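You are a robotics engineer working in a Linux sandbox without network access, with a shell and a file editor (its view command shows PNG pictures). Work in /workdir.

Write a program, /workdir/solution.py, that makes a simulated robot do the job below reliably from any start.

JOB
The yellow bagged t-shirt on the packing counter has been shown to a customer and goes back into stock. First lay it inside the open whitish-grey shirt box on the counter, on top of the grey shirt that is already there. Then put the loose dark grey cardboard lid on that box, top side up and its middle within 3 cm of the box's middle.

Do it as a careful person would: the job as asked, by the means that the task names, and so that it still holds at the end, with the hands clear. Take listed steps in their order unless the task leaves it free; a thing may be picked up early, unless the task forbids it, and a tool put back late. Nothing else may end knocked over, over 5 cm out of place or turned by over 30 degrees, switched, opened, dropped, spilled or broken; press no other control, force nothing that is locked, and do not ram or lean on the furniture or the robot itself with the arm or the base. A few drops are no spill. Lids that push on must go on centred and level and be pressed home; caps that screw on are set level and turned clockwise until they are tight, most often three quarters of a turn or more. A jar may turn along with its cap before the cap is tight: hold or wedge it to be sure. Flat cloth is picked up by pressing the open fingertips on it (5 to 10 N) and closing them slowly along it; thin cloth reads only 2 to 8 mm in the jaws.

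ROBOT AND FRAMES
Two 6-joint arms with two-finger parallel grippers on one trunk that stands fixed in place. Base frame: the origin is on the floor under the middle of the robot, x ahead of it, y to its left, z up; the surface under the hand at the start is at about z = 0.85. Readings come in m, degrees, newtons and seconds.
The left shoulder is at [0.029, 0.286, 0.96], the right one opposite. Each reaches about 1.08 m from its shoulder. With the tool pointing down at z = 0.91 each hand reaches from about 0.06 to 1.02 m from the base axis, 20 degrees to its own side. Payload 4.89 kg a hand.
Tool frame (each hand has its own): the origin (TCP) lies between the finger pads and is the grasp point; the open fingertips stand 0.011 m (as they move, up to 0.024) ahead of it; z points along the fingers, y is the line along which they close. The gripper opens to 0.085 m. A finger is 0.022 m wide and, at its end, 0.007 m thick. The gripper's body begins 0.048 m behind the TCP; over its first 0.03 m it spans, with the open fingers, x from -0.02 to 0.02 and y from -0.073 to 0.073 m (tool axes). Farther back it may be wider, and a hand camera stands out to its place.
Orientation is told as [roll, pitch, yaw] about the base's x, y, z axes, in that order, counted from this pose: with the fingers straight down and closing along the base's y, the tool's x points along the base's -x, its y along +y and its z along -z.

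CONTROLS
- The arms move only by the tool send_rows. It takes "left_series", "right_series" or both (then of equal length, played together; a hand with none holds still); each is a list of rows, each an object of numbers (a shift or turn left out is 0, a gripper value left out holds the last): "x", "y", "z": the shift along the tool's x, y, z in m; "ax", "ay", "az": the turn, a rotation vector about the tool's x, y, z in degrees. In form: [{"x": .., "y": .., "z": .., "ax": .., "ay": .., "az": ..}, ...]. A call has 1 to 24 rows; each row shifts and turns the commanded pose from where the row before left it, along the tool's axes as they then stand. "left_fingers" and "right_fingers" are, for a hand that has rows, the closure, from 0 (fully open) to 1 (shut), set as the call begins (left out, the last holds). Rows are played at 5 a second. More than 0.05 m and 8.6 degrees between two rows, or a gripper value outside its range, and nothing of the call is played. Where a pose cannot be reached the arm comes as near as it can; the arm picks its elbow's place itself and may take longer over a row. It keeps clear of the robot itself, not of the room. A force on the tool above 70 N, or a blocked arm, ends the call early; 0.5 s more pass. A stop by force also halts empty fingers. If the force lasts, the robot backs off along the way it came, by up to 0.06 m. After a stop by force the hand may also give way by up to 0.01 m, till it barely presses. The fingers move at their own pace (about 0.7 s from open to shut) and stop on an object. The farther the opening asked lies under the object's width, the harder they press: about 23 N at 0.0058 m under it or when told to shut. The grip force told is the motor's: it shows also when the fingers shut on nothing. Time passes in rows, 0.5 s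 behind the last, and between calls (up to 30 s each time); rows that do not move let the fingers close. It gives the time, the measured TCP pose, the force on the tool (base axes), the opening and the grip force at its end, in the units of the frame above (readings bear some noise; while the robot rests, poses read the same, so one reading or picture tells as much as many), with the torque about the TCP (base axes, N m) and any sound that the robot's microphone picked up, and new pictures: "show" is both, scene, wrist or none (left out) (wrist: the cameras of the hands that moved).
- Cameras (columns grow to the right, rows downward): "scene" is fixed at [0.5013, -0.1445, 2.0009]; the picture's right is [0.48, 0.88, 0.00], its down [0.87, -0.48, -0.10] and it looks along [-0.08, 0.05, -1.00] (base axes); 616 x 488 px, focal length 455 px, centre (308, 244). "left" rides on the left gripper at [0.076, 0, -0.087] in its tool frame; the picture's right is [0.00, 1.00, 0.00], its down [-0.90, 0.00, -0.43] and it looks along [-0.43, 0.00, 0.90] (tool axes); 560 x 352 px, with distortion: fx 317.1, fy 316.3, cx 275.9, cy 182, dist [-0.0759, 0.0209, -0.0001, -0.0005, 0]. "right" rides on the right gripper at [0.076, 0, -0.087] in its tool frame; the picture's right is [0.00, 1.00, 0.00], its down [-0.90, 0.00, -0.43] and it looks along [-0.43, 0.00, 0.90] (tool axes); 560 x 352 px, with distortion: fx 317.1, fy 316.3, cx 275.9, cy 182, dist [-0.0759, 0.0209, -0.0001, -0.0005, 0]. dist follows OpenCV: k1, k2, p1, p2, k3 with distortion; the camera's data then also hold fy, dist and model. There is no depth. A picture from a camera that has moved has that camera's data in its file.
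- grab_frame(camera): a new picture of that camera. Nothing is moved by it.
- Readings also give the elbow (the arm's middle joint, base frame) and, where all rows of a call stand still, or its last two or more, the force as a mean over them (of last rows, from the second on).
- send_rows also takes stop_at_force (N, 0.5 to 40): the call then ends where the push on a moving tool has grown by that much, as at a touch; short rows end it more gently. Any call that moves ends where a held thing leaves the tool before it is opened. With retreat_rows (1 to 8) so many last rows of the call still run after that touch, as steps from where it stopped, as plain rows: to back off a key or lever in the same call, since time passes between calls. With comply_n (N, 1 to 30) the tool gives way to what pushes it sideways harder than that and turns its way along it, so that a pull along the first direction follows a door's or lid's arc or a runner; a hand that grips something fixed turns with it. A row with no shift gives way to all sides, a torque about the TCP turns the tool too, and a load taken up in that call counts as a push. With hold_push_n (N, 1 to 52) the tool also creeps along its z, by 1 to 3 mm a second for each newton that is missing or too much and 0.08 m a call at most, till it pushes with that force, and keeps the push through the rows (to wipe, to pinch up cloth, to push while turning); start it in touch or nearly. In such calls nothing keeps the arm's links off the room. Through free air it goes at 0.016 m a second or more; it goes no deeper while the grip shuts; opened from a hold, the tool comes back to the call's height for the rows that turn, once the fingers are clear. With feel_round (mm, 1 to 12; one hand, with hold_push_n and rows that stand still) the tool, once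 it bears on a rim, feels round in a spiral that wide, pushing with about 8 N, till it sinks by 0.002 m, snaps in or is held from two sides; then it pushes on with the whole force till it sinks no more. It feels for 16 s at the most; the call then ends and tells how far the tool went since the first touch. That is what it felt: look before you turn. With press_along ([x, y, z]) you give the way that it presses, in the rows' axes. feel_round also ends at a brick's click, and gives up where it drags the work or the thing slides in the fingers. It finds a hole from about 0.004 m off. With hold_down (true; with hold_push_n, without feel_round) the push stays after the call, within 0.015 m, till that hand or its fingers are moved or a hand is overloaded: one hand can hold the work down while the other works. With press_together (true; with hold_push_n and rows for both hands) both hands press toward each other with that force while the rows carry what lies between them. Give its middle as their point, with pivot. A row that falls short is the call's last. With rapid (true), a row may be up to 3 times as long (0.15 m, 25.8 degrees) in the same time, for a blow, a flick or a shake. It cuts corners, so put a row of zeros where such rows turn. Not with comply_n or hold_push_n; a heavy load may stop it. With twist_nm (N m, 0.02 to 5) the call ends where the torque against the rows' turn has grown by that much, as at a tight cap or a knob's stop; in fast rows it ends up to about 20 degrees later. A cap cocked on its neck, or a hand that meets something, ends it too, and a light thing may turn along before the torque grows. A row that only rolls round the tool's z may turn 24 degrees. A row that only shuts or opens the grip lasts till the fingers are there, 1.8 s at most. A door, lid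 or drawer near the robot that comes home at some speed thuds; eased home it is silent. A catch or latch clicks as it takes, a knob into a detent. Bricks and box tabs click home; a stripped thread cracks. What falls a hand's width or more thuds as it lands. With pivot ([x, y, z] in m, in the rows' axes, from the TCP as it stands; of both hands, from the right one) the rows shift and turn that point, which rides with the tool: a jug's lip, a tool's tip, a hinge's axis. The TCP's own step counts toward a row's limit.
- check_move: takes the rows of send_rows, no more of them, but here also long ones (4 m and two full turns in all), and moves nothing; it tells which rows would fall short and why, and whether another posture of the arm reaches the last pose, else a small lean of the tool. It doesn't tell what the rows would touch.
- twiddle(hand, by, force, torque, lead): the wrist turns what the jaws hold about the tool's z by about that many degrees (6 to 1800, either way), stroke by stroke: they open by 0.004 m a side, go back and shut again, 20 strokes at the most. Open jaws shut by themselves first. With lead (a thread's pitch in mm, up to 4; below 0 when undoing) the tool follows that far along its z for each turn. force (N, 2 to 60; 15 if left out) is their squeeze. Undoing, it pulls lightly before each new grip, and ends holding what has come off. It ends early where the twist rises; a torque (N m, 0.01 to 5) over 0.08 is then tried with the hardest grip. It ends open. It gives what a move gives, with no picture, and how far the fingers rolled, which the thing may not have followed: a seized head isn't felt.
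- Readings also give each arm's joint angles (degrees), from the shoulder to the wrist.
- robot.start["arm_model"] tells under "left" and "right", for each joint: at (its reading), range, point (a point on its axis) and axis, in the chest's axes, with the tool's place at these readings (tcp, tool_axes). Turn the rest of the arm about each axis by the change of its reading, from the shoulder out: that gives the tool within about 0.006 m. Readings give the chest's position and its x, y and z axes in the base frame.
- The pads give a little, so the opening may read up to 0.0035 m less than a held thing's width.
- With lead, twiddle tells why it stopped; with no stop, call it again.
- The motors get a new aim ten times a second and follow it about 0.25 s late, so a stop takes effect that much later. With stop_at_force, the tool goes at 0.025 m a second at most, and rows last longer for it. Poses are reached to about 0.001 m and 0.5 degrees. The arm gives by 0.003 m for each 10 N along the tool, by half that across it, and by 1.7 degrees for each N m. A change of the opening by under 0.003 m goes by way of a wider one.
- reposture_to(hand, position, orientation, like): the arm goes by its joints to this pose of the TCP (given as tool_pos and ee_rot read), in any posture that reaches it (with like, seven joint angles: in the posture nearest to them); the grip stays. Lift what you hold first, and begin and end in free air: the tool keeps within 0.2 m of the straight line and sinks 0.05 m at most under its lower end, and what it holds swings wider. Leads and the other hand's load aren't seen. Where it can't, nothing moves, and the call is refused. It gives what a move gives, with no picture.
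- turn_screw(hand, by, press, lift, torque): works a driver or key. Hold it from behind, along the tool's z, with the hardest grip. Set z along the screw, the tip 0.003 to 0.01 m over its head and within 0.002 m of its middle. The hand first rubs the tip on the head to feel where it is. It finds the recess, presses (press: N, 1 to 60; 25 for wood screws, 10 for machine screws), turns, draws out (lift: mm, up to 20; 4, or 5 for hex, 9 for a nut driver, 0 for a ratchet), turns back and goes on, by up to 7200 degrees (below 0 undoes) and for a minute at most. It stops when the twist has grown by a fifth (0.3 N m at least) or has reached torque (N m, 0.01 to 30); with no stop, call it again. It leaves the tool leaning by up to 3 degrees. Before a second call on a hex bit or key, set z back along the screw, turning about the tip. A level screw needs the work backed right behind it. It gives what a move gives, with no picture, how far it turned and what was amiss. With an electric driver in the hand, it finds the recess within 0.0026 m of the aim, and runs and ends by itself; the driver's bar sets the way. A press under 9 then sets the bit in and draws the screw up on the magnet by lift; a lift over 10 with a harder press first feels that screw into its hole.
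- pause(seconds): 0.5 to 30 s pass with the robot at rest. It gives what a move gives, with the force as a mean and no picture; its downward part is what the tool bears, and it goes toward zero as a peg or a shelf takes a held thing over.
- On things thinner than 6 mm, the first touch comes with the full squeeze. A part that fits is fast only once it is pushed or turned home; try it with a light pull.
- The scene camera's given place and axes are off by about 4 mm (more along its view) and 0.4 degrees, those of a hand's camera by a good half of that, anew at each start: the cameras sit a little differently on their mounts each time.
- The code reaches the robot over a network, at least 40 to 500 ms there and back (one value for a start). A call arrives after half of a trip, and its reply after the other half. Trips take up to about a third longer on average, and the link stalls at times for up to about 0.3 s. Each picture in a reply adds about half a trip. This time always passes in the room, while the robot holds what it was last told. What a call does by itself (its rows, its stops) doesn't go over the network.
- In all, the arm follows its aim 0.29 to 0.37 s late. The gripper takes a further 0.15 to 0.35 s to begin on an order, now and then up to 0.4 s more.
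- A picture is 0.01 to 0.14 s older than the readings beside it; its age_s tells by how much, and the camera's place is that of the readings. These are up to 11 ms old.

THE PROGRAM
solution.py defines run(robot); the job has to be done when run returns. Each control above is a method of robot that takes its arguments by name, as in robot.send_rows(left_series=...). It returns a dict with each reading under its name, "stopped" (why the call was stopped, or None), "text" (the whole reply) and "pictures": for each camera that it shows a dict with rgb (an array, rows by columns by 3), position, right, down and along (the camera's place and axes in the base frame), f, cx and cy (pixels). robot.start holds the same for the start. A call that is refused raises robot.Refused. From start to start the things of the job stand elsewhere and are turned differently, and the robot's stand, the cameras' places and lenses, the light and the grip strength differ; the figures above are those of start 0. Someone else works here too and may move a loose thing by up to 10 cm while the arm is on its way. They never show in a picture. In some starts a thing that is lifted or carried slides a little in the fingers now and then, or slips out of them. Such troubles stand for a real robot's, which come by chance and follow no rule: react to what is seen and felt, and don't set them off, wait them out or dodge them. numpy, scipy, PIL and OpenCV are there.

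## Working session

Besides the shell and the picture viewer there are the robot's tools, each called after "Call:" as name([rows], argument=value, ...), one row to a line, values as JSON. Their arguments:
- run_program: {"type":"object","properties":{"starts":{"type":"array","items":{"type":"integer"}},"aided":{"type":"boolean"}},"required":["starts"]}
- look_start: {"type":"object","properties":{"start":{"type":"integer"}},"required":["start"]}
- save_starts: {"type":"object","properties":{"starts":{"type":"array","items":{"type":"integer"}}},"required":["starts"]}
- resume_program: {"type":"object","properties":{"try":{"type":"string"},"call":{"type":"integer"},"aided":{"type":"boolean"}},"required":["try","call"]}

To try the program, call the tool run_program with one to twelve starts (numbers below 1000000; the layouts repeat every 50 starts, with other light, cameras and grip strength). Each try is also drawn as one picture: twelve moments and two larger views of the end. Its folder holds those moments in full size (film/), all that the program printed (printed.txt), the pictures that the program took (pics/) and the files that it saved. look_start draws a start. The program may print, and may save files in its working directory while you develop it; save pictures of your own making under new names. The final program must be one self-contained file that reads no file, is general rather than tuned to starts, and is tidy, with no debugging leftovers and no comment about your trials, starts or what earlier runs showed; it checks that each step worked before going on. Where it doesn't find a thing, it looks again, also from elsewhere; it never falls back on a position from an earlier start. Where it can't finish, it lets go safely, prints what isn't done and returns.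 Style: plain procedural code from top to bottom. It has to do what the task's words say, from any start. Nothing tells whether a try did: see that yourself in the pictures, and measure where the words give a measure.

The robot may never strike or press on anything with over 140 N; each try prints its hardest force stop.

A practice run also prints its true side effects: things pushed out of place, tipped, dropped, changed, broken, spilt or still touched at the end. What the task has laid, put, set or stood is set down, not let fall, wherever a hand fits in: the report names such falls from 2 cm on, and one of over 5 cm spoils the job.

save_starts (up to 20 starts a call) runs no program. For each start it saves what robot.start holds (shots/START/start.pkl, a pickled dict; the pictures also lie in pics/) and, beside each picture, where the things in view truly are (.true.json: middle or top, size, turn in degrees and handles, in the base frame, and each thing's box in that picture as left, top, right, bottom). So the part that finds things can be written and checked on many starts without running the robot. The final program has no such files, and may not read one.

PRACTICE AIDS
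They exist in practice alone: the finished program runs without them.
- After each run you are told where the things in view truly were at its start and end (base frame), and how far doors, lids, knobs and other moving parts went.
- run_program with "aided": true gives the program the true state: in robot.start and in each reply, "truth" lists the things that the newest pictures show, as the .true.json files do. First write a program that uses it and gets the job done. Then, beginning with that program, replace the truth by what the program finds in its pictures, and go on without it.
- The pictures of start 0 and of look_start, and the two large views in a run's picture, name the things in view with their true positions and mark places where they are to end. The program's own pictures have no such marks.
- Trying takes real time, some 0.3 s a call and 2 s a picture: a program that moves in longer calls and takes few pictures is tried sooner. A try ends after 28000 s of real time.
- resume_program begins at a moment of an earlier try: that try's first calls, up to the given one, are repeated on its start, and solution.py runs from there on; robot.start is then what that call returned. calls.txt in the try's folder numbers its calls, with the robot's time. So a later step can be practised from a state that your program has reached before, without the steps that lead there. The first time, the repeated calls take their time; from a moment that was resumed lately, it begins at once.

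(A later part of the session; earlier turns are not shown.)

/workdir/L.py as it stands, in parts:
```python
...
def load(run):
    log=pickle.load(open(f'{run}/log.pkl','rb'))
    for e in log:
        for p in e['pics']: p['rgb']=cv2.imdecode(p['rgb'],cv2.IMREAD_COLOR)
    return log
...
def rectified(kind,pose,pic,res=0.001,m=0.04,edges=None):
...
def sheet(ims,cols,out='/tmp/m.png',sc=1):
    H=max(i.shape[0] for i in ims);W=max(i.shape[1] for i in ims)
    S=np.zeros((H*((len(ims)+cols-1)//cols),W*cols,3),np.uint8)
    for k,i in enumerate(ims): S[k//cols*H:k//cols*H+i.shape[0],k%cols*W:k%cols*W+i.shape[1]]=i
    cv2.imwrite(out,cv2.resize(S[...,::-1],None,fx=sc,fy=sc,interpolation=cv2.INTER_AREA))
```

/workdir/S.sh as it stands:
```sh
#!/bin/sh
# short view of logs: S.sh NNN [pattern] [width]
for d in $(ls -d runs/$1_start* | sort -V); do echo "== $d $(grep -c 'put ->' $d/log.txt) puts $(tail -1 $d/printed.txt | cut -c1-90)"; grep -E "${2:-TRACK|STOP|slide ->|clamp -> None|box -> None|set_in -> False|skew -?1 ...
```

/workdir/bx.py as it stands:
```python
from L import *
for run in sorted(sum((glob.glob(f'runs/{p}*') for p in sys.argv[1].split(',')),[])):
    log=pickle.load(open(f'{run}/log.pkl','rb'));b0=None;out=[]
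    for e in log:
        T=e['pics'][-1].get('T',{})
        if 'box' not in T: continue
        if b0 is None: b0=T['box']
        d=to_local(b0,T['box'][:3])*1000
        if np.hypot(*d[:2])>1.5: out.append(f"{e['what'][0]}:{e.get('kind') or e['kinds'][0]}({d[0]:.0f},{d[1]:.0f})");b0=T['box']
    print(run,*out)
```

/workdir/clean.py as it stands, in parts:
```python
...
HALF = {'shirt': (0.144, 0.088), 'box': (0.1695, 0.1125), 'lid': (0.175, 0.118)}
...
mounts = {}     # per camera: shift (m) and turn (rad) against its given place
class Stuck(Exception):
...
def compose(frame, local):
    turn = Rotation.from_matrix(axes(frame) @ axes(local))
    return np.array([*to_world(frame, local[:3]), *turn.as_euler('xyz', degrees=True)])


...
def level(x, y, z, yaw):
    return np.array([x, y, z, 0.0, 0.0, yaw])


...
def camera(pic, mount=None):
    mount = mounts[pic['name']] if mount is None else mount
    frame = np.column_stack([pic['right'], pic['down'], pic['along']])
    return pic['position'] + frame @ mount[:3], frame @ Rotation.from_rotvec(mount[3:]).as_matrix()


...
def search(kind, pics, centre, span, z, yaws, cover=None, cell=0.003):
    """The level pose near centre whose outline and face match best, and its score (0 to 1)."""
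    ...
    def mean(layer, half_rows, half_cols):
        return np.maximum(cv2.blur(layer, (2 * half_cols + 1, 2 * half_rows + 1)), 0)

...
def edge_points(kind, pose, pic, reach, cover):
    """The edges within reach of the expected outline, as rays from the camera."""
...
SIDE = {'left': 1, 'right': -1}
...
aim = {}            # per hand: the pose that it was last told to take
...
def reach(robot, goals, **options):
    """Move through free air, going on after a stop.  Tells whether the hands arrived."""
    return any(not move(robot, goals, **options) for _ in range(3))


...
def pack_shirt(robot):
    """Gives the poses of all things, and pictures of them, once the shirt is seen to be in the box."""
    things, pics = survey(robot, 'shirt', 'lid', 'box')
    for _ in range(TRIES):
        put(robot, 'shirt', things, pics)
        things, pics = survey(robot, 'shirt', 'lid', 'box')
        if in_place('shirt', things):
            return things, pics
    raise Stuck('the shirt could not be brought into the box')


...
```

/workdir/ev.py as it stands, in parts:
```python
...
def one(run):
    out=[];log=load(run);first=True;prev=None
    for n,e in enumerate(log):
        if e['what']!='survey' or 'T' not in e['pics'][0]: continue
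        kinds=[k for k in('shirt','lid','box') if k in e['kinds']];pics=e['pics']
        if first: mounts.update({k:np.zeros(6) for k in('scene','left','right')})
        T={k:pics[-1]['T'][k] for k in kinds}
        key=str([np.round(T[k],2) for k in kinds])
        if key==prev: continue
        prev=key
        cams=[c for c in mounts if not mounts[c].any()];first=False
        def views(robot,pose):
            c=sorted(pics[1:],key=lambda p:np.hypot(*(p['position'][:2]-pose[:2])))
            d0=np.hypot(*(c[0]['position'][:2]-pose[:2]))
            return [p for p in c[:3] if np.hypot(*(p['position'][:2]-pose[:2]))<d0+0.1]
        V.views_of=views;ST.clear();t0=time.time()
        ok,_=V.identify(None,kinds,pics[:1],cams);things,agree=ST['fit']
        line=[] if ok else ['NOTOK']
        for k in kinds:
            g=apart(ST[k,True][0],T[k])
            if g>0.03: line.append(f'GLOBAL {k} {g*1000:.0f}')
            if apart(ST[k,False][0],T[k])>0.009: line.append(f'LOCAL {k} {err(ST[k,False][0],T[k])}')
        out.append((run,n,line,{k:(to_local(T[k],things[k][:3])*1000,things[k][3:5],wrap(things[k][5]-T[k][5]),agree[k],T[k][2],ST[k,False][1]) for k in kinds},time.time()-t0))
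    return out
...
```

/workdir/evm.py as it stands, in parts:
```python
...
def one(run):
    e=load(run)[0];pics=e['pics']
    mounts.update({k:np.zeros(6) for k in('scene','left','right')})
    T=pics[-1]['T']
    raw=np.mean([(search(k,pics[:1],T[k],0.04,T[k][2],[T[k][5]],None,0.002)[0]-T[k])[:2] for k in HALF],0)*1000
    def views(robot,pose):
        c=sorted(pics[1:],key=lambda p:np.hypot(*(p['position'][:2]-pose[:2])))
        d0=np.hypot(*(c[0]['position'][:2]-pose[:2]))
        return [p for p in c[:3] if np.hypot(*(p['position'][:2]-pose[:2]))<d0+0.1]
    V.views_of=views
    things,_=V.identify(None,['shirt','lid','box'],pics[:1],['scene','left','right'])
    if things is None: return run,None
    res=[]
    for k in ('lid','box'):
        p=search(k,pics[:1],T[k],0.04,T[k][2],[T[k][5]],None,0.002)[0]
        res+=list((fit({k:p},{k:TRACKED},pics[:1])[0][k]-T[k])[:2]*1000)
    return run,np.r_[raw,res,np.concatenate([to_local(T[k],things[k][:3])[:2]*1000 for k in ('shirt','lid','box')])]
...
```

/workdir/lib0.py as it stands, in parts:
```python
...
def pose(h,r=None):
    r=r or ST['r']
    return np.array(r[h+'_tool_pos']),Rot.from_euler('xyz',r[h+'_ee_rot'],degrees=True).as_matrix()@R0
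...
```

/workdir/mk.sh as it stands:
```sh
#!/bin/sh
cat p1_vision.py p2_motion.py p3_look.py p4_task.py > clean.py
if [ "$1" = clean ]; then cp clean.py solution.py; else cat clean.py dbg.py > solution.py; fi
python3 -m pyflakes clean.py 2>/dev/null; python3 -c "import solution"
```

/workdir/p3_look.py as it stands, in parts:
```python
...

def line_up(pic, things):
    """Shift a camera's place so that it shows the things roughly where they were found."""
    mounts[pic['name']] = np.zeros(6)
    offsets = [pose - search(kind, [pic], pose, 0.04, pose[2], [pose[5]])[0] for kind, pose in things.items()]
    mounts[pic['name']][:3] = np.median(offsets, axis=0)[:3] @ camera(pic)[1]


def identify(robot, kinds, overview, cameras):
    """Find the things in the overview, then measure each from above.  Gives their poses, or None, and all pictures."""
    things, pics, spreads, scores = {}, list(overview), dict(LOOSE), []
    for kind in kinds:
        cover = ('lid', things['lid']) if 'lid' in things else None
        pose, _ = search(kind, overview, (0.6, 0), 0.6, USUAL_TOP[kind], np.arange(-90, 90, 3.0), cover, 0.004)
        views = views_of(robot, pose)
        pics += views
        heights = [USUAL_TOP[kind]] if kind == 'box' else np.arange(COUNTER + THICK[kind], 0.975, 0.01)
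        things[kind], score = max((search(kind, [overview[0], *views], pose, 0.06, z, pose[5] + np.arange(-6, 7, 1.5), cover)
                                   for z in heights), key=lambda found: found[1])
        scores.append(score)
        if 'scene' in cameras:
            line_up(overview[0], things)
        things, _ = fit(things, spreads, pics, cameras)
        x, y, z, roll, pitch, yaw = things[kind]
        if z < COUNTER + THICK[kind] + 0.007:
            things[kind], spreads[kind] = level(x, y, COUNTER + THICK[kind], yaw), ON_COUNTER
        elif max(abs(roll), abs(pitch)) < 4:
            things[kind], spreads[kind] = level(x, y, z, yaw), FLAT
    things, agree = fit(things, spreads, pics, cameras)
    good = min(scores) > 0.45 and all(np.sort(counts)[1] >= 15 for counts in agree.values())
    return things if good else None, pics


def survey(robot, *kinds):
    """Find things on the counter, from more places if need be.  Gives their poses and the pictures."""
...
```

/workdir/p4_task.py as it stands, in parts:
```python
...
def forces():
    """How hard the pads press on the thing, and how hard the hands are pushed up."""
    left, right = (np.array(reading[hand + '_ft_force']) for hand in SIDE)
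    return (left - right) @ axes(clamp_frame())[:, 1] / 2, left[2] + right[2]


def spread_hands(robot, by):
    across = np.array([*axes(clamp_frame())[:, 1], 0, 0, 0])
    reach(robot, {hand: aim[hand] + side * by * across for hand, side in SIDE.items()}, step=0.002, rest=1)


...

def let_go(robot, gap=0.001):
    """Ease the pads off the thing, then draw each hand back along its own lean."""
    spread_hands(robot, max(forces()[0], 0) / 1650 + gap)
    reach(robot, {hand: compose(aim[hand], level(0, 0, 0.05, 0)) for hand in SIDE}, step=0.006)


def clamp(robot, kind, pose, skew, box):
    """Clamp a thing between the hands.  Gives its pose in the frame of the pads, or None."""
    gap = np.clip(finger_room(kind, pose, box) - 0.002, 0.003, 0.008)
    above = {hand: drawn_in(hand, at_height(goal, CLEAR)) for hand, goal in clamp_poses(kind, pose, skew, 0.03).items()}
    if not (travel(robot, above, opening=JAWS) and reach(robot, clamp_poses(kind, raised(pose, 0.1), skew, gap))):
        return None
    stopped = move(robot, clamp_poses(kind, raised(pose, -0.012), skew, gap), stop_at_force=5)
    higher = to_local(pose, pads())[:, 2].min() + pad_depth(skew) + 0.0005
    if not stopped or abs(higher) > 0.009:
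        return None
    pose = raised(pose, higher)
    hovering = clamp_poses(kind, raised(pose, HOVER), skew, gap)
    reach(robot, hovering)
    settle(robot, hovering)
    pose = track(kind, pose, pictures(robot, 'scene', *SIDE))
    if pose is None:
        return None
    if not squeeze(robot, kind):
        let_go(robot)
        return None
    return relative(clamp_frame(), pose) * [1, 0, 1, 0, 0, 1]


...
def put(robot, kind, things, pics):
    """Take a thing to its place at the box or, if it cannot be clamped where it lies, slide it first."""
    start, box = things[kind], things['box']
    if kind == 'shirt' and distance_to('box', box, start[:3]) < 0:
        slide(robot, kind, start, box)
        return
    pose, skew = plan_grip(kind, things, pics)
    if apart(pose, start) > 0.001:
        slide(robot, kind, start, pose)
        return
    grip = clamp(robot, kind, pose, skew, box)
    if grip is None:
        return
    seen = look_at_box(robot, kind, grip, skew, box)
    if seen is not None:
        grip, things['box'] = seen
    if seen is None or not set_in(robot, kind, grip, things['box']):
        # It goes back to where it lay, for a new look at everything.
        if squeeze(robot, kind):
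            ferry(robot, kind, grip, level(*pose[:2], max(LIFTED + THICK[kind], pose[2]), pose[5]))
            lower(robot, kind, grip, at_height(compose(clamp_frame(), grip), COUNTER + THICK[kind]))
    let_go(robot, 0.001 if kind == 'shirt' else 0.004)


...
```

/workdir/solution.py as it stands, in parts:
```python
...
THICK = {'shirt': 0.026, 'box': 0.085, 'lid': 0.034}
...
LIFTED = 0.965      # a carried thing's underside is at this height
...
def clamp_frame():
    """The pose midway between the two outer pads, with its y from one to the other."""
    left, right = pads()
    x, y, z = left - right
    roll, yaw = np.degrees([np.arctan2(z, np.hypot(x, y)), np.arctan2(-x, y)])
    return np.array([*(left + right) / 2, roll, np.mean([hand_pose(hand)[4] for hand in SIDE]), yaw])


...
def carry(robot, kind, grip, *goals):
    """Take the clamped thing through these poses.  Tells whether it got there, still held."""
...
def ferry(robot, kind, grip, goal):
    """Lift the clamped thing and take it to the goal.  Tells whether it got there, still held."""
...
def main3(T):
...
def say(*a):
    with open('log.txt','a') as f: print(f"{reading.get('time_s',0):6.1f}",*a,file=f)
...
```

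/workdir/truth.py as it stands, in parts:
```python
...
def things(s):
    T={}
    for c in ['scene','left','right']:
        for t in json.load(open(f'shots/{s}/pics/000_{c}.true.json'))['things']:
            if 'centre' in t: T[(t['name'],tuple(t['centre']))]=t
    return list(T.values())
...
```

```bash
cd /workdir && export OMP_NUM_THREADS=1 OPENBLAS_NUM_THREADS=1 && ps aux --sort=-%cpu | head -5 | cut -c1-150; free -m | head -2; cat > /tmp/a.py <<'E'
import sys; sys.path.insert(0,'/workdir')
import evm,time,cv2
cv2.setNumThreads(1)
for r in ('runs/021_start24','runs/018_start3','runs/018_start32'):
    t=time.time();print(evm.one(r)[1].round(1),time.time()-t,flush=True)
E
timeout 200 python3 /tmp/a.py
```

```text
USER       PID %CPU %MEM    VSZ   RSS TTY      STAT START   TIME COMMAND
root         1  0.6  0.3  67704 13148 ?        S<Ll 16:45   1:32 /process_api --firecracker-init --addr 0.0.0.0:2024 --max-ws-buffer-size 32768 --bloc
root      3965  0.4  0.0      0     0 ?        I    20:44   0:02 [kdamond.0]
root       559  0.0  0.0   5544  1104 ?        Sl   16:46   0:03 line_io_tools/binary_backend --uid 1000 --gid 1000 --startup-timeout 60 --env {"AWS_C
               total        used        free      shared  buff/cache   available
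Mem:            3987         348        3432          13         429        3638
[-4.7 -0.2 -0.1  0.5  9.7 -0.3 -1.2 -0.1 -0.3  0.6 -0.9  0.4] 34.084978342056274
[ 1.3 -8.9  1.4  0.2 -1.2 -0.3 -1.3 -0.5  1.2 -0.3 -0.7 -0.6] 30.47283911705017
[-3.3 -5.4 -0.8 -0.4 -0.   0.4  1.5  0.  -0.4  0.2 -0.   0.3] 25.085145711898804
```

```bash
cd /workdir && export OMP_NUM_THREADS=1 OPENBLAS_NUM_THREADS=1 && python3 evm.py 018,020,021 > /tmp/evm.txt 2>&1; cat /tmp/evm.txt
```

```text
runs/018_start10 [ 0.5 -2.6  0.2 -0.2  3.4 -0.9 -0.4 -0.6 -0.4 -0.4 -0.6 -0.3]
runs/018_start2 [ 5.4 10.8  1.3  0.2 -0.9 -1.2 -3.1  1.6  0.8  0.2 -1.  -0.7]
runs/021_start24 [-4.7 -0.2 -0.1  0.5  9.7 -0.3 -1.2 -0.1 -0.3  0.6 -0.9  0.4]
runs/021_start25 [-8.3  8.   2.   0.1  3.8 -0.6  1.5 -0.2  1.6 -0.1 -0.6 -0.4]
runs/021_start27 [ 2.6  1.   1.   1.6  3.6  0.9  1.5 -0.6  0.7  1.2  0.9 -0.3]
runs/021_start28 [ 14.8   7.8 -12.5  -0.6  -0.4  -0.4  -0.8   0.7   2.3  -0.4  -0.4  -0.1]
30 rms raw|scene lid,box|shirt,lid,box [5.9 6.1 2.5 0.8 2.2 0.7 1.1 0.9 1.1 0.8 0.6 0.6] max [14.8 14.8 12.5  1.6  9.7  1.6  3.1  1.8  2.3  1.6  1.4  1.2]
```

```bash
cd /workdir && export OMP_NUM_THREADS=1 OPENBLAS_NUM_THREADS=1 && cat > /tmp/a.py <<'E'
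import sys; sys.path.insert(0,'/workdir')
from L import *
import evm
ims=[]
for r in ('runs/021_start24','runs/021_start28'):
    evm.one(r);p=load(r)[0]['pics'][0];print(np.round(mounts['scene']*1000,1))
    for k in ('shirt','lid','box'):
        ims.append(rectified(k,p['T'][k],p,edges=edge_points(k,p['T'][k],p,0.004,None)))
sheet(ims,3)
E
python3 /tmp/a.py
```

```text
[ 0.1  3.8 -0.3  1.7  8.2 -1.5]
[ 7.   3.4 -1.3 11.  12.5  3. ]
```

View /tmp/m.png

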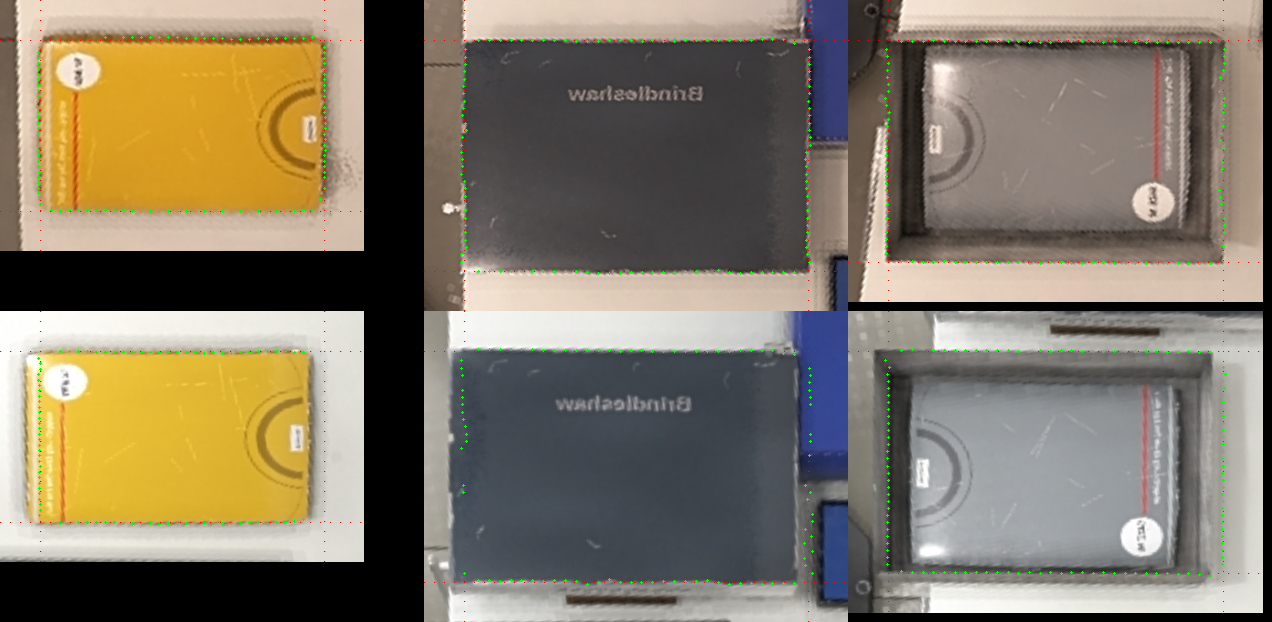

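```bash
cd /workdir && export OMP_NUM_THREADS=1 OPENBLAS_NUM_THREADS=1 && python3 - <<'E'
s=open('p3_look.py').read()
a=s.index('def line_up');b=s.index('def identify')
s=s[:a]+'''def line_up(pic, kind, pose):
    """Shift a camera's place so that it shows a thing roughly where the other cameras found it."""
    shown, _ = search(kind, [pic], pose, 0.04, pose[2], [pose[5]])
    mounts[pic['name']][:3] += (pose - shown)[:3] @ camera(pic)[1]


'''+s[b:]
s=s.replace('''        if 'scene' in cameras:
            line_up(overview[0], things)
''','''        if kind == 'lid' and 'scene' in cameras:
            line_up(overview[0], kind, things[kind])
''')
open('p3_look.py','w').write(s)
s=open('p4_task.py').read()
s=s.replace("survey(robot, 'shirt', 'lid', 'box')","survey(robot, 'lid', 'box', 'shirt')")
open('p4_task.py','w').write(s)
s=open('evm.py').read()
s=s.replace("['shirt','lid','box'],pics[:1]","['lid','box','shirt'],pics[:1]")
s=s.replace("""    for k in ('lid','box'):
        p=search(k,pics[:1],T[k],0.04,T[k][2],[T[k][5]],None,0.002)[0]
""","""    for k in ('lid','box'):
        p=search(k,pics[:1],T[k],0.04 if k=='lid' else 0.004,T[k][2],[T[k][5]],None,0.002)[0]
""").replace("raw=np.mean([(search(k,pics[:1],T[k],0.04,T[k][2],[T[k][5]],None,0.002)[0]-T[k])[:2] for k in HALF],0)*1000","raw=(search('lid',pics[:1],T['lid'],0.04,T['lid'][2],[T['lid'][5]])[0]-T['lid'])[:2]*1000")
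open('evm.py','w').write(s)
s=open('ev.py').read()
s=s.replace("for k in('shirt','lid','box') if k in e","for k in('lid','box','shirt') if k in e")
open('ev.py','w').write(s)
E
cat p1_vision.py p2_motion.py p3_look.py p4_task.py > clean.py; python3 evm.py 018,020,021 > /tmp/evm.txt 2>&1; cat /tmp/evm.txt
```

```text
runs/018_start10 [ 3.  -3.   0.3 -0.   3.5 -0.9 -0.4 -0.6 -0.3 -0.4 -0.5 -0.3]
runs/018_start2 [ 3.   9.   1.3  0.1 -1.  -1.2 -3.1  1.6  0.8  0.2 -1.  -0.7]
runs/021_start25 [-3.   9.   2.   0.2  3.8 -0.6  1.5 -0.2  1.6 -0.1 -0.6 -0.4]
runs/021_start27 [ 3.   3.   1.1  1.5  3.7  0.9  1.5 -0.6  0.7  1.2  0.9 -0.3]
30 rms raw|scene lid,box|shirt,lid,box [5.6 5.9 1.2 0.8 1.3 0.8 1.1 0.9 1.1 0.8 0.6 0.6] max [12.  12.   2.   1.6  3.8  1.5  3.1  1.8  2.3  1.5  1.4  1.2]
```

```bash
cd /workdir && python3 - <<'E'
s=open('p4_task.py').read()
a=s.index('def let_go');b=s.index('def clamp(robot')
s=s[:a]+'''def let_go(robot):
    """Ease the pads off the thing, then draw each hand back along its own lean."""
    for _ in range(5):
        if forces()[0] > 1.5:
            spread_hands(robot, forces()[0] / 2500 + 0.0005)
    reach(robot, {hand: compose(aim[hand], level(0, 0, 0.05, 0)) for hand in SIDE}, step=0.006)


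'''+s[b:]
s=s.replace("    let_go(robot, 0.001 if kind == 'shirt' else 0.004)\n","    let_go(robot)\n")
open('p4_task.py','w').write(s)
E
./mk.sh
```

```text
(no output)
```

Call:
run_program(starts=[30,74,78,34,35,37,38], aided=true)

```text
start 30: the program ran to its end; ended at 279 s after 136 calls; force stops 0; side effects: none; picture: runs/022_start30/film.png
truly, at the start (base frame, m): bagged t-shirt middle [0.636, 0.346, 0.863], turned -100.0 degrees; dark-lidded Brindleshaw shirt box top [0.641, 0.045, 0.853], turned -96.0 degrees; dark-lidded Brindleshaw shirt box lid middle [0.58, -0.27, 0.908], turned 90.0 degrees; dark-lidded Brindleshaw shirt box middle [0.641, 0.045, 0.892], turned -96.0 degrees; bagged t-shirt middle [0.641, 0.045, 0.867], turned -96.0 degrees; black-marked Brivenn t-shirt carton middle [0.58, -0.27, 0.886], turned 90.0 degrees; lid middle [0.9, 0.25, 1.06], turned -90.0 degrees; water bottle middle [0.9, 0.25, 0.956], turned -90.0 degrees
truly, at the end (base frame, m): dark-lidded Brindleshaw shirt box lid middle [0.642, 0.045, 0.92], turned 84.0 degrees; dark-lidded Brindleshaw shirt box middle [0.641, 0.045, 0.892], turned -96.0 degrees; shop scale tare button middle [0.556, -0.81, 0.914], slid to -0.0 (shut 0.0, open 0.002)
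truly, parts that move: cash box key turns from 0 (shut) to 90 (open) degrees: 0 at the start, 0 to 0 on the way, 0 at the end; cash box lid turns from 0 (shut) to 105 (open) degrees: -0 at the start, -0 to -0 on the way, -0 at the end; top packing counter drawer slides from 0 (shut) to 488 (open) mm: 0 at the start, 0 to 0 on the way, 0 at the end; shop scale tare button slides from 0 (shut) to 2 (open) mm: -0 at the start, -0 to -0 on the way, -0 at the end
Done: the shirt is in the box and the lid is on.

start 74: the program ran to its end; ended at 308 s after 132 calls; force stops 0; side effects: none; picture: runs/022_start74/film.png
truly, at the start (base frame, m): bagged t-shirt middle [0.562, 0.341, 0.863], turned -89.0 degrees; dark-lidded Brindleshaw shirt box top [0.582, 0.017, 0.853], turned 82.0 degrees; dark-lidded Brindleshaw shirt box lid middle [0.58, -0.32, 0.908], turned 90.0 degrees; dark-lidded Brindleshaw shirt box middle [0.582, 0.017, 0.892], turned 82.0 degrees; black-marked Brivenn t-shirt carton middle [0.58, -0.32, 0.886], turned 90.0 degrees; bagged t-shirt middle [0.582, 0.017, 0.867], turned 82.0 degrees; lid middle [0.9, 0.2, 1.06], turned -90.0 degrees; cash box key middle [0.756, -0.459, 0.886], turned to 0.0 degrees (shut 0.0, open 90.0); ink pad middle [0.86, -0.167, 0.858], turned -90.0 degrees; water bottle middle [0.9, 0.2, 0.956], turned -90.0 degrees
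truly, at the end (base frame, m): dark-lidded Brindleshaw shirt box lid middle [0.58, 0.015, 0.92], turned 82.0 degrees; dark-lidded Brindleshaw shirt box middle [0.582, 0.015, 0.892], turned 82.0 degrees
truly, parts that move: cash box key turns from 0 (shut) to 90 (open) degrees: 0 at the start, 0 to 0 on the way, 0 at the end; cash box lid turns from 0 (shut) to 105 (open) degrees: -0 at the start, -0 to -0 on the way, -0 at the end; top packing counter drawer slides from 0 (shut) to 488 (open) mm: 0 at the start, 0 to 0 on the way, 0 at the end
Done: the shirt is in the box and the lid is on.

start 78: the program ran to its end; ended at 467 s after 179 calls; force stops 0; side effects: none; picture: runs/022_start78/film.png
truly, at the start (base frame, m): bagged t-shirt middle [0.674, 0.366, 0.863], turned -91.0 degrees; dark-lidded Brindleshaw shirt box top [0.568, -0.051, 0.853], turned 89.0 degrees; dark-lidded Brindleshaw shirt box lid middle [0.63, -0.32, 0.908], turned 90.0 degrees; dark-lidded Brindleshaw shirt box middle [0.568, -0.051, 0.892], turned 89.0 degrees; black-marked Brivenn t-shirt carton middle [0.63, -0.32, 0.886], turned 90.0 degrees; bagged t-shirt middle [0.568, -0.051, 0.867], turned 89.0 degrees; lid middle [0.95, 0.2, 1.06], turned -90.0 degrees
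truly, at the end (base frame, m): dark-lidded Brindleshaw shirt box lid middle [0.567, -0.05, 0.92], turned 89.0 degrees; dark-lidded Brindleshaw shirt box middle [0.568, -0.051, 0.892], turned 89.0 degrees
truly, parts that move: cash box key turns from 0 (shut) to 90 (open) degrees: 0 at the start, 0 to 0 on the way, 0 at the end; cash box lid turns from 0 (shut) to 105 (open) degrees: -0 at the start, -0 to -0 on the way, -0 at the end; top packing counter drawer slides from 0 (shut) to 488 (open) mm: 0 at the start, 0 to 0 on the way, 0 at the end
Done: the shirt is in the box and the lid is on.

start 34: the program ran to its end; ended at 313 s after 132 calls; force stops 0; side effects: none; picture: runs/022_start34/film.png
truly, at the start (base frame, m): bagged t-shirt middle [0.563, 0.241, 0.863], turned 76.0 degrees; dark-lidded Brindleshaw shirt box top [0.591, -0.056, 0.853], turned 97.0 degrees; dark-lidded Brindleshaw shirt box lid middle [0.63, -0.37, 0.908], turned 90.0 degrees; dark-lidded Brindleshaw shirt box middle [0.591, -0.056, 0.892], turned 97.0 degrees; black-marked Brivenn t-shirt carton middle [0.63, -0.37, 0.886], turned 90.0 degrees; bagged t-shirt middle [0.591, -0.056, 0.867], turned 97.0 degrees
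truly, at the end (base frame, m): dark-lidded Brindleshaw shirt box lid middle [0.589, -0.052, 0.92], turned 97.0 degrees; dark-lidded Brindleshaw shirt box middle [0.59, -0.053, 0.892], turned 97.0 degrees
truly, parts that move: cash box key turns from 0 (shut) to 90 (open) degrees: 0 at the start, 0 to 0 on the way, 0 at the end; cash box lid turns from 0 (shut) to 105 (open) degrees: -0 at the start, -0 to -0 on the way, -0 at the end; top packing counter drawer slides from 0 (shut) to 488 (open) mm: 0 at the start, 0 to 0 on the way, 0 at the end
Done: the shirt is in the box and the lid is on.

start 35: the program ran to its end; ended at 388 s after 168 calls; force stops 0; side effects: none; picture: runs/022_start35/film.png
truly, at the start (base frame, m): bagged t-shirt middle [0.683, 0.276, 0.863], turned 59.0 degrees; dark-lidded Brindleshaw shirt box top [0.724, 0.0, 0.853], turned 90.0 degrees; dark-lidded Brindleshaw shirt box lid middle [0.63, -0.32, 0.908], turned 90.0 degrees; dark-lidded Brindleshaw shirt box middle [0.724, 0.0, 0.892], turned 90.0 degrees; black-marked Brivenn t-shirt carton middle [0.63, -0.32, 0.886], turned 90.0 degrees; bagged t-shirt middle [0.724, 0.0, 0.867], turned 90.0 degrees
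truly, at the end (base frame, m): dark-lidded Brindleshaw shirt box lid middle [0.727, 0.0, 0.92], turned 90.0 degrees; dark-lidded Brindleshaw shirt box middle [0.724, 0.0, 0.892], turned 90.0 degrees
truly, parts that move: cash box key turns from 0 (shut) to 90 (open) degrees: 0 at the start, 0 to 0 on the way, 0 at the end; cash box lid turns from 0 (shut) to 105 (open) degrees: -0 at the start, -0 to -0 on the way, -0 at the end
Done: the shirt is in the box and the lid is on.

start 37: the program ran to its end; ended at 500 s after 186 calls; force stops 0; side effects: none; picture: runs/022_start37/film.png
truly, at the start (base frame, m): bagged t-shirt middle [0.672, 0.244, 0.863], turned 97.0 degrees; dark-lidded Brindleshaw shirt box top [0.671, -0.061, 0.853], turned 80.0 degrees; dark-lidded Brindleshaw shirt box lid middle [0.63, -0.37, 0.908], turned 90.0 degrees; dark-lidded Brindleshaw shirt box middle [0.671, -0.061, 0.892], turned 80.0 degrees; black-marked Brivenn t-shirt carton middle [0.63, -0.37, 0.886], turned 90.0 degrees; bagged t-shirt middle [0.671, -0.061, 0.867], turned 80.0 degrees; cash box key middle [0.806, -0.509, 0.886], turned to 0.0 degrees (shut 0.0, open 90.0); ink pad middle [0.852, -0.27, 0.858], turned -90.0 degrees; cash box lid middle [0.891, -0.51, 0.913], turned to -0.0 degrees (shut 0.0, open 105.0); cash box middle [0.89, -0.51, 0.88], turned 90.0 degrees; water bottle middle [0.95, 0.15, 0.956], turned -90.0 degrees
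truly, at the end (base frame, m): dark-lidded Brindleshaw shirt box lid middle [0.669, -0.06, 0.92], turned 80.0 degrees; dark-lidded Brindleshaw shirt box middle [0.671, -0.059, 0.892], turned 80.0 degrees
truly, parts that move: cash box key turns from 0 (shut) to 90 (open) degrees: 0 at the start, 0 to 0 on the way, 0 at the end; cash box lid turns from 0 (shut) to 105 (open) degrees: -0 at the start, -0 to -0 on the way, -0 at the end
Done: the shirt is in the box and the lid is on.

start 38: the program ran to its end; ended at 312 s after 128 calls; force stops 0; side effects: none; picture: runs/022_start38/film.png
truly, at the start (base frame, m): bagged t-shirt middle [0.564, 0.373, 0.863], turned 94.0 degrees; dark-lidded Brindleshaw shirt box top [0.558, 0.057, 0.853], turned 69.0 degrees; dark-lidded Brindleshaw shirt box lid middle [0.53, -0.32, 0.908], turned 90.0 degrees; dark-lidded Brindleshaw shirt box middle [0.558, 0.057, 0.892], turned 69.0 degrees; black-marked Brivenn t-shirt carton middle [0.53, -0.32, 0.886], turned 90.0 degrees; lid middle [0.85, 0.2, 1.06], turned -90.0 degrees; bagged t-shirt middle [0.558, 0.057, 0.867], turned 69.0 degrees; ink pad middle [0.743, -0.22, 0.858], turned -90.0 degrees; water bottle middle [0.85, 0.2, 0.956], turned -90.0 degrees; tumbler middle [0.85, 0.32, 0.896], turned -90.0 degrees; cash box key middle [0.706, -0.459, 0.886], turned to 0.0 degrees (shut 0.0, open 90.0); tape dispenser middle [0.86, -0.02, 0.886], turned -90.0 degrees; pen pot middle [0.86, 0.46, 0.899], turned -90.0 degrees
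truly, at the end (base frame, m): dark-lidded Brindleshaw shirt box lid middle [0.556, 0.055, 0.92], turned 69.0 degrees; dark-lidded Brindleshaw shirt box middle [0.557, 0.056, 0.892], turned 69.0 degrees; shop scale tare button middle [0.506, -0.86, 0.914], slid to -0.0 (shut 0.0, open 0.002); handkerchief middle [0.529, 0.682, 0.863]; tabletop ironing board middle [0.53, 0.68, 0.856], turned 90.0 degrees
truly, parts that move: cash box key turns from 0 (shut) to 90 (open) degrees: 0 at the start, 0 to 0 on the way, 0 at the end; cash box lid turns from 0 (shut) to 105 (open) degrees: -0 at the start, -0 to -0 on the way, -0 at the end; top packing counter drawer slides from 0 (shut) to 488 (open) mm: 0 at the start, 0 to 0 on the way, 0 at the end; shop scale tare button slides from 0 (shut) to 2 (open) mm: -0 at the start, -0 to -0 on the way, -0 at the end
Done: the shirt is in the box and the lid is on.
```

```bash
cd /workdir; ./S.sh 022; python3 bx.py 022; sed -n '/set_in ->/,/put ->/p' runs/022_start30/log.txt | cut -c1-140 | head -20
```

```text
== runs/022_start30 2 puts Done: the shirt is in the box and the lid is on.
== runs/022_start34 2 puts Done: the shirt is in the box and the lid is on.
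 120.0 TRACK box shifted box[-3.8 0.9 0.7 | -0.0 0.0 0.4 tilt0][-4.  -0.2  0.6]
== runs/022_start35 3 puts Done: the shirt is in the box and the lid is on.
  89.5 TRACK shirt MOVED
  89.5 clamp -> None F -0.1 -0.2 half 0.0966
 186.3 TRACK box shifted box[-3.1 0.4 1.1 | -0.0 -0.0 -0.2 tilt0][-4.   0.2 -0.3]
== runs/022_start37 4 puts Done: the shirt is in the box and the lid is on.
  90.0 clamp -> None F -0.0 0.7 half 0.0941
 170.8 slide -> None F -0.7 8.4 half 0.5261
== runs/022_start38 2 puts Done: the shirt is in the box and the lid is on.
== runs/022_start74 2 puts Done: the shirt is in the box and the lid is on.
== runs/022_start78 4 puts Done: the shirt is in the box and the lid is on.
  84.2 TRACK shirt MOVED
  84.2 slide -> None F -1.0 0.7 half 0.5691
 160.8 slide -> None F -0.0 7.1 half 0.5401
runs/022_start30
runs/022_start34 s:lid(0,2)
runs/022_start35
runs/022_start37 s:lid(-0,2)
runs/022_start38
runs/022_start74 s:lid(0,-2)
runs/022_start78
 136.0 set_in -> True F 13.8 -1.2 half 0.0878
 137.7     . 0.6405 0.0449 0.9062 -0.3 -0.1 -5.8 F -0.2 -1.9 half 0.0880 dz -1.0 lean 12.5 11.6 [-0.1 -1.2 -0. ] [-0.1  0.5 -0.7]
 140.2     . 0.6408 0.0459 0.9557 -0.4 0.0 -6.0 F -0.0 -1.3 half 0.0986 dz -1.3 lean 12.5 11.6 [ 0.5 -0.6  0.5] [-0.2  0.7 -0.1]
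 140.2 let_go -> None F -0.0 -1.3 half 0.0986
 140.2 put -> None F -0.0 -1.3 half 0.0986
 246.6 set_in -> True F 15.4 11.7 half 0.1170
 248.3     . 0.6399 0.0456 0.9259 -0.2 0.1 -6.5 F 2.1 -0.1 half 0.1175 dz -0.6 lean 12.1 11.7 [-1.7  1.8 -1.5] [-0.7  1.  -0.4]
 249.4     . 0.6399 0.0453 0.9258 -0.0 0.1 -6.4 F -0.0 0.8 half 0.1182 dz -0.1 lean 12.3 11.8 [-2.   1.2 -1.3] [-0.4  1.3 -0.7]
 251.9     . 0.6399 0.0452 0.9748 -0.3 0.1 -6.6 F -0.2 -1.4 half 0.1289 dz -1.5 lean 12.3 11.8 [-1.6  1.3 -1.9] [-0.9  0.9  0.1]
 251.9 let_go -> None F -0.2 -1.4 half 0.1289
 251.9 put -> None F -0.2 -1.4 half 0.1289
```

```bash
cd /workdir; cat > fault.py <<'E'

# ---- fault injection (dev only)
FAULTS = {(0.636,0.346):('shirt','aside'),(0.562,0.341):('shirt',(0.0,0.02,10)),(0.563,0.241):('lid',(0,0.016,0)),
          (0.564,0.373):('lid',(0.02,0,0)),(0.52,0.423):('lid','aside'),(0.545,0.237):('lid',(0.0,0.0,8))}
FS = {}
_set_in = set_in
def set_in(robot, kind, grip, box):
    if FS.get('f') and FS['f'][0] == kind:
        how = FS.pop('f')[1]
        say('FAULT', kind, how)
        if how != 'aside':
            goal = compose(level(*box[:2], LIFTED + THICK[kind] - 0.015, box[5]), level(how[0], how[1], 0, how[2]))
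            ferry(robot, kind, grip, goal)
        spread_hands(robot, 0.012)
        return carry(robot, kind, grip, compose(clamp_frame(), grip))
    return _set_in(robot, kind, grip, box)
_run2 = run
def run(robot):
    c = main3(robot.start['truth'])['shirt']['centre']
    for k, f in FAULTS.items():
        if np.hypot(k[0] - c[0], k[1] - c[1]) < 0.002: FS['f'] = f
    _run2(robot)
E
./mk.sh; cat fault.py >> solution.py
```

```text
(no output)
```

Call:
run_program(starts=[30,74,34,38,27,31], aided=true)

```text
start 30: the program ran to its end; ended at 671 s after 230 calls; force stops 0; side effects: bagged tee was dropped, not set down; picture: runs/023_start30/film.png
truly, at the start (base frame, m): bagged t-shirt middle [0.636, 0.346, 0.863], turned -100.0 degrees; dark-lidded Brindleshaw shirt box top [0.641, 0.045, 0.853], turned -96.0 degrees; dark-lidded Brindleshaw shirt box lid middle [0.58, -0.27, 0.908], turned 90.0 degrees; dark-lidded Brindleshaw shirt box middle [0.641, 0.045, 0.892], turned -96.0 degrees; bagged t-shirt middle [0.641, 0.045, 0.867], turned -96.0 degrees; black-marked Brivenn t-shirt carton middle [0.58, -0.27, 0.886], turned 90.0 degrees; lid middle [0.9, 0.25, 1.06], turned -90.0 degrees; water bottle middle [0.9, 0.25, 0.956], turned -90.0 degrees
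truly, at the end (base frame, m): dark-lidded Brindleshaw shirt box lid middle [0.644, 0.044, 0.92], turned 84.0 degrees; dark-lidded Brindleshaw shirt box middle [0.643, 0.044, 0.892], turned -96.0 degrees; shop scale tare button middle [0.556, -0.81, 0.914], slid to -0.0 (shut 0.0, open 0.002)
truly, parts that move: cash box key turns from 0 (shut) to 90 (open) degrees: 0 at the start, 0 to 0 on the way, 0 at the end; cash box lid turns from 0 (shut) to 105 (open) degrees: -0 at the start, -0 to -0 on the way, -0 at the end; top packing counter drawer slides from 0 (shut) to 488 (open) mm: 0 at the start, 0 to 0 on the way, 0 at the end; shop scale tare button slides from 0 (shut) to 2 (open) mm: -0 at the start, -0 to -0 on the way, -0 at the end
Done: the shirt is in the box and the lid is on.

start 74: the program ran to its end; ended at 454 s after 166 calls; force stops 0; side effects: bagged t-shirt was let fall 4 cm into its place; picture: runs/023_start74/film.png
truly, at the start (base frame, m): bagged t-shirt middle [0.562, 0.341, 0.863], turned -89.0 degrees; dark-lidded Brindleshaw shirt box top [0.582, 0.017, 0.853], turned 82.0 degrees; dark-lidded Brindleshaw shirt box lid middle [0.58, -0.32, 0.908], turned 90.0 degrees; dark-lidded Brindleshaw shirt box middle [0.582, 0.017, 0.892], turned 82.0 degrees; black-marked Brivenn t-shirt carton middle [0.58, -0.32, 0.886], turned 90.0 degrees; bagged t-shirt middle [0.582, 0.017, 0.867], turned 82.0 degrees; lid middle [0.9, 0.2, 1.06], turned -90.0 degrees; cash box key middle [0.756, -0.459, 0.886], turned to 0.0 degrees (shut 0.0, open 90.0); ink pad middle [0.86, -0.167, 0.858], turned -90.0 degrees; water bottle middle [0.9, 0.2, 0.956], turned -90.0 degrees
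truly, at the end (base frame, m): dark-lidded Brindleshaw shirt box lid middle [0.58, 0.017, 0.92], turned 82.0 degrees; dark-lidded Brindleshaw shirt box middle [0.582, 0.017, 0.892], turned 82.0 degrees
truly, parts that move: cash box key turns from 0 (shut) to 90 (open) degrees: 0 at the start, 0 to 0 on the way, 0 at the end; cash box lid turns from 0 (shut) to 105 (open) degrees: -0 at the start, -0 to -0 on the way, -0 at the end; top packing counter drawer slides from 0 (shut) to 488 (open) mm: 0 at the start, 0 to 0 on the way, 0 at the end
Done: the shirt is in the box and the lid is on.

start 34: the program ran to its end; ended at 459 s after 189 calls; force stops 0; side effects: none; picture: runs/023_start34/film.png
truly, at the start (base frame, m): bagged t-shirt middle [0.563, 0.241, 0.863], turned 76.0 degrees; dark-lidded Brindleshaw shirt box top [0.591, -0.056, 0.853], turned 97.0 degrees; dark-lidded Brindleshaw shirt box lid middle [0.63, -0.37, 0.908], turned 90.0 degrees; dark-lidded Brindleshaw shirt box middle [0.591, -0.056, 0.892], turned 97.0 degrees; black-marked Brivenn t-shirt carton middle [0.63, -0.37, 0.886], turned 90.0 degrees; bagged t-shirt middle [0.591, -0.056, 0.867], turned 97.0 degrees
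truly, at the end (base frame, m): dark-lidded Brindleshaw shirt box lid middle [0.592, -0.055, 0.92], turned 97.0 degrees; dark-lidded Brindleshaw shirt box middle [0.591, -0.056, 0.892], turned 97.0 degrees
truly, parts that move: cash box key turns from 0 (shut) to 90 (open) degrees: 0 at the start, 0 to 0 on the way, 0 at the end; cash box lid turns from 0 (shut) to 105 (open) degrees: -0 at the start, -0 to -0 on the way, -0 at the end; top packing counter drawer slides from 0 (shut) to 488 (open) mm: 0 at the start, 0 to 0 on the way, 0 at the end
Done: the shirt is in the box and the lid is on.

start 38: the program ran to its end; ended at 393 s after 175 calls; force stops 0; side effects: none; picture: runs/023_start38/film.png
truly, at the start (base frame, m): bagged t-shirt middle [0.564, 0.373, 0.863], turned 94.0 degrees; dark-lidded Brindleshaw shirt box top [0.558, 0.057, 0.853], turned 69.0 degrees; dark-lidded Brindleshaw shirt box lid middle [0.53, -0.32, 0.908], turned 90.0 degrees; dark-lidded Brindleshaw shirt box middle [0.558, 0.057, 0.892], turned 69.0 degrees; black-marked Brivenn t-shirt carton middle [0.53, -0.32, 0.886], turned 90.0 degrees; lid middle [0.85, 0.2, 1.06], turned -90.0 degrees; bagged t-shirt middle [0.558, 0.057, 0.867], turned 69.0 degrees; ink pad middle [0.743, -0.22, 0.858], turned -90.0 degrees; water bottle middle [0.85, 0.2, 0.956], turned -90.0 degrees; tumbler middle [0.85, 0.32, 0.896], turned -90.0 degrees; cash box key middle [0.706, -0.459, 0.886], turned to 0.0 degrees (shut 0.0, open 90.0); tape dispenser middle [0.86, -0.02, 0.886], turned -90.0 degrees; pen pot middle [0.86, 0.46, 0.899], turned -90.0 degrees
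truly, at the end (base frame, m): dark-lidded Brindleshaw shirt box lid middle [0.56, 0.055, 0.92], turned 69.0 degrees; dark-lidded Brindleshaw shirt box middle [0.558, 0.057, 0.892], turned 69.0 degrees; shop scale tare button middle [0.506, -0.86, 0.914], slid to -0.0 (shut 0.0, open 0.002); handkerchief middle [0.529, 0.682, 0.863]; tabletop ironing board middle [0.53, 0.68, 0.856], turned 90.0 degrees
truly, parts that move: cash box key turns from 0 (shut) to 90 (open) degrees: 0 at the start, 0 to 0 on the way, 0 at the end; cash box lid turns from 0 (shut) to 105 (open) degrees: -0 at the start, -0 to -0 on the way, -0 at the end; top packing counter drawer slides from 0 (shut) to 488 (open) mm: 0 at the start, 0 to 0 on the way, 0 at the end; shop scale tare button slides from 0 (shut) to 2 (open) mm: -0 at the start, -0 to -0 on the way, -0 at the end
Done: the shirt is in the box and the lid is on.

start 27: the program ran to its end; ended at 1007 s after 454 calls; force stops 0; side effects: none; picture: runs/023_start27/film.png
truly, at the start (base frame, m): bagged t-shirt middle [0.52, 0.423, 0.863], turned 90.0 degrees; dark-lidded Brindleshaw shirt box top [0.505, 0.117, 0.853], turned 106.0 degrees; dark-lidded Brindleshaw shirt box lid middle [0.53, -0.27, 0.908], turned 90.0 degrees; dark-lidded Brindleshaw shirt box middle [0.505, 0.117, 0.892], turned 106.0 degrees; black-marked Brivenn t-shirt carton middle [0.53, -0.27, 0.886], turned 90.0 degrees; bagged t-shirt middle [0.505, 0.117, 0.867], turned 106.0 degrees; water bottle middle [0.85, 0.25, 0.956], turned -90.0 degrees; tumbler middle [0.85, 0.37, 0.896], turned -90.0 degrees; pen pot middle [0.86, 0.51, 0.899], turned -90.0 degrees
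truly, at the end (base frame, m): bagged t-shirt middle [0.505, 0.117, 0.893], turned 106.0 degrees; dark-lidded Brindleshaw shirt box lid middle [0.368, -0.049, 0.914], turned 100.0 degrees; dark-lidded Brindleshaw shirt box middle [0.506, 0.118, 0.892], turned 106.0 degrees; shop scale tare button middle [0.506, -0.81, 0.914], slid to -0.0 (shut 0.0, open 0.002)
truly, parts that move: cash box key turns from 0 (shut) to 90 (open) degrees: 0 at the start, 0 to 0 on the way, 0 at the end; cash box lid turns from 0 (shut) to 105 (open) degrees: -0 at the start, -0 to -0 on the way, -0 at the end; top packing counter drawer slides from 0 (shut) to 488 (open) mm: 0 at the start, 0 to 0 on the way, 0 at the end; shop scale tare button slides from 0 (shut) to 2 (open) mm: -0 at the start, -0 to -0 on the way, -0 at the end
Not done: the shirt is in the box, but the lid is not known to be on (not all of these were found: lid, box).

start 31: the program ran to its end; ended at 439 s after 174 calls; force stops 0; side effects: none; picture: runs/023_start31/film.png
truly, at the start (base frame, m): bagged t-shirt middle [0.545, 0.237, 0.863], turned 111.0 degrees; dark-lidded Brindleshaw shirt box top [0.652, -0.04, 0.853], turned -86.0 degrees; dark-lidded Brindleshaw shirt box lid middle [0.58, -0.37, 0.908], turned 90.0 degrees; dark-lidded Brindleshaw shirt box middle [0.652, -0.04, 0.892], turned -86.0 degrees; black-marked Brivenn t-shirt carton middle [0.58, -0.37, 0.886], turned 90.0 degrees; bagged t-shirt middle [0.652, -0.04, 0.867], turned -86.0 degrees
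truly, at the end (base frame, m): dark-lidded Brindleshaw shirt box lid middle [0.653, -0.038, 0.92], turned 94.0 degrees; dark-lidded Brindleshaw shirt box middle [0.652, -0.038, 0.892], turned -86.0 degrees
truly, parts that move: cash box lid turns from 0 (shut) to 105 (open) degrees: -0 at the start, -0 to -0 on the way, -0 at the end; cash box key turns from 0 (shut) to 90 (open) degrees: 0 at the start, 0 to 0 on the way, 0 at the end
Done: the shirt is in the box and the lid is on.
```

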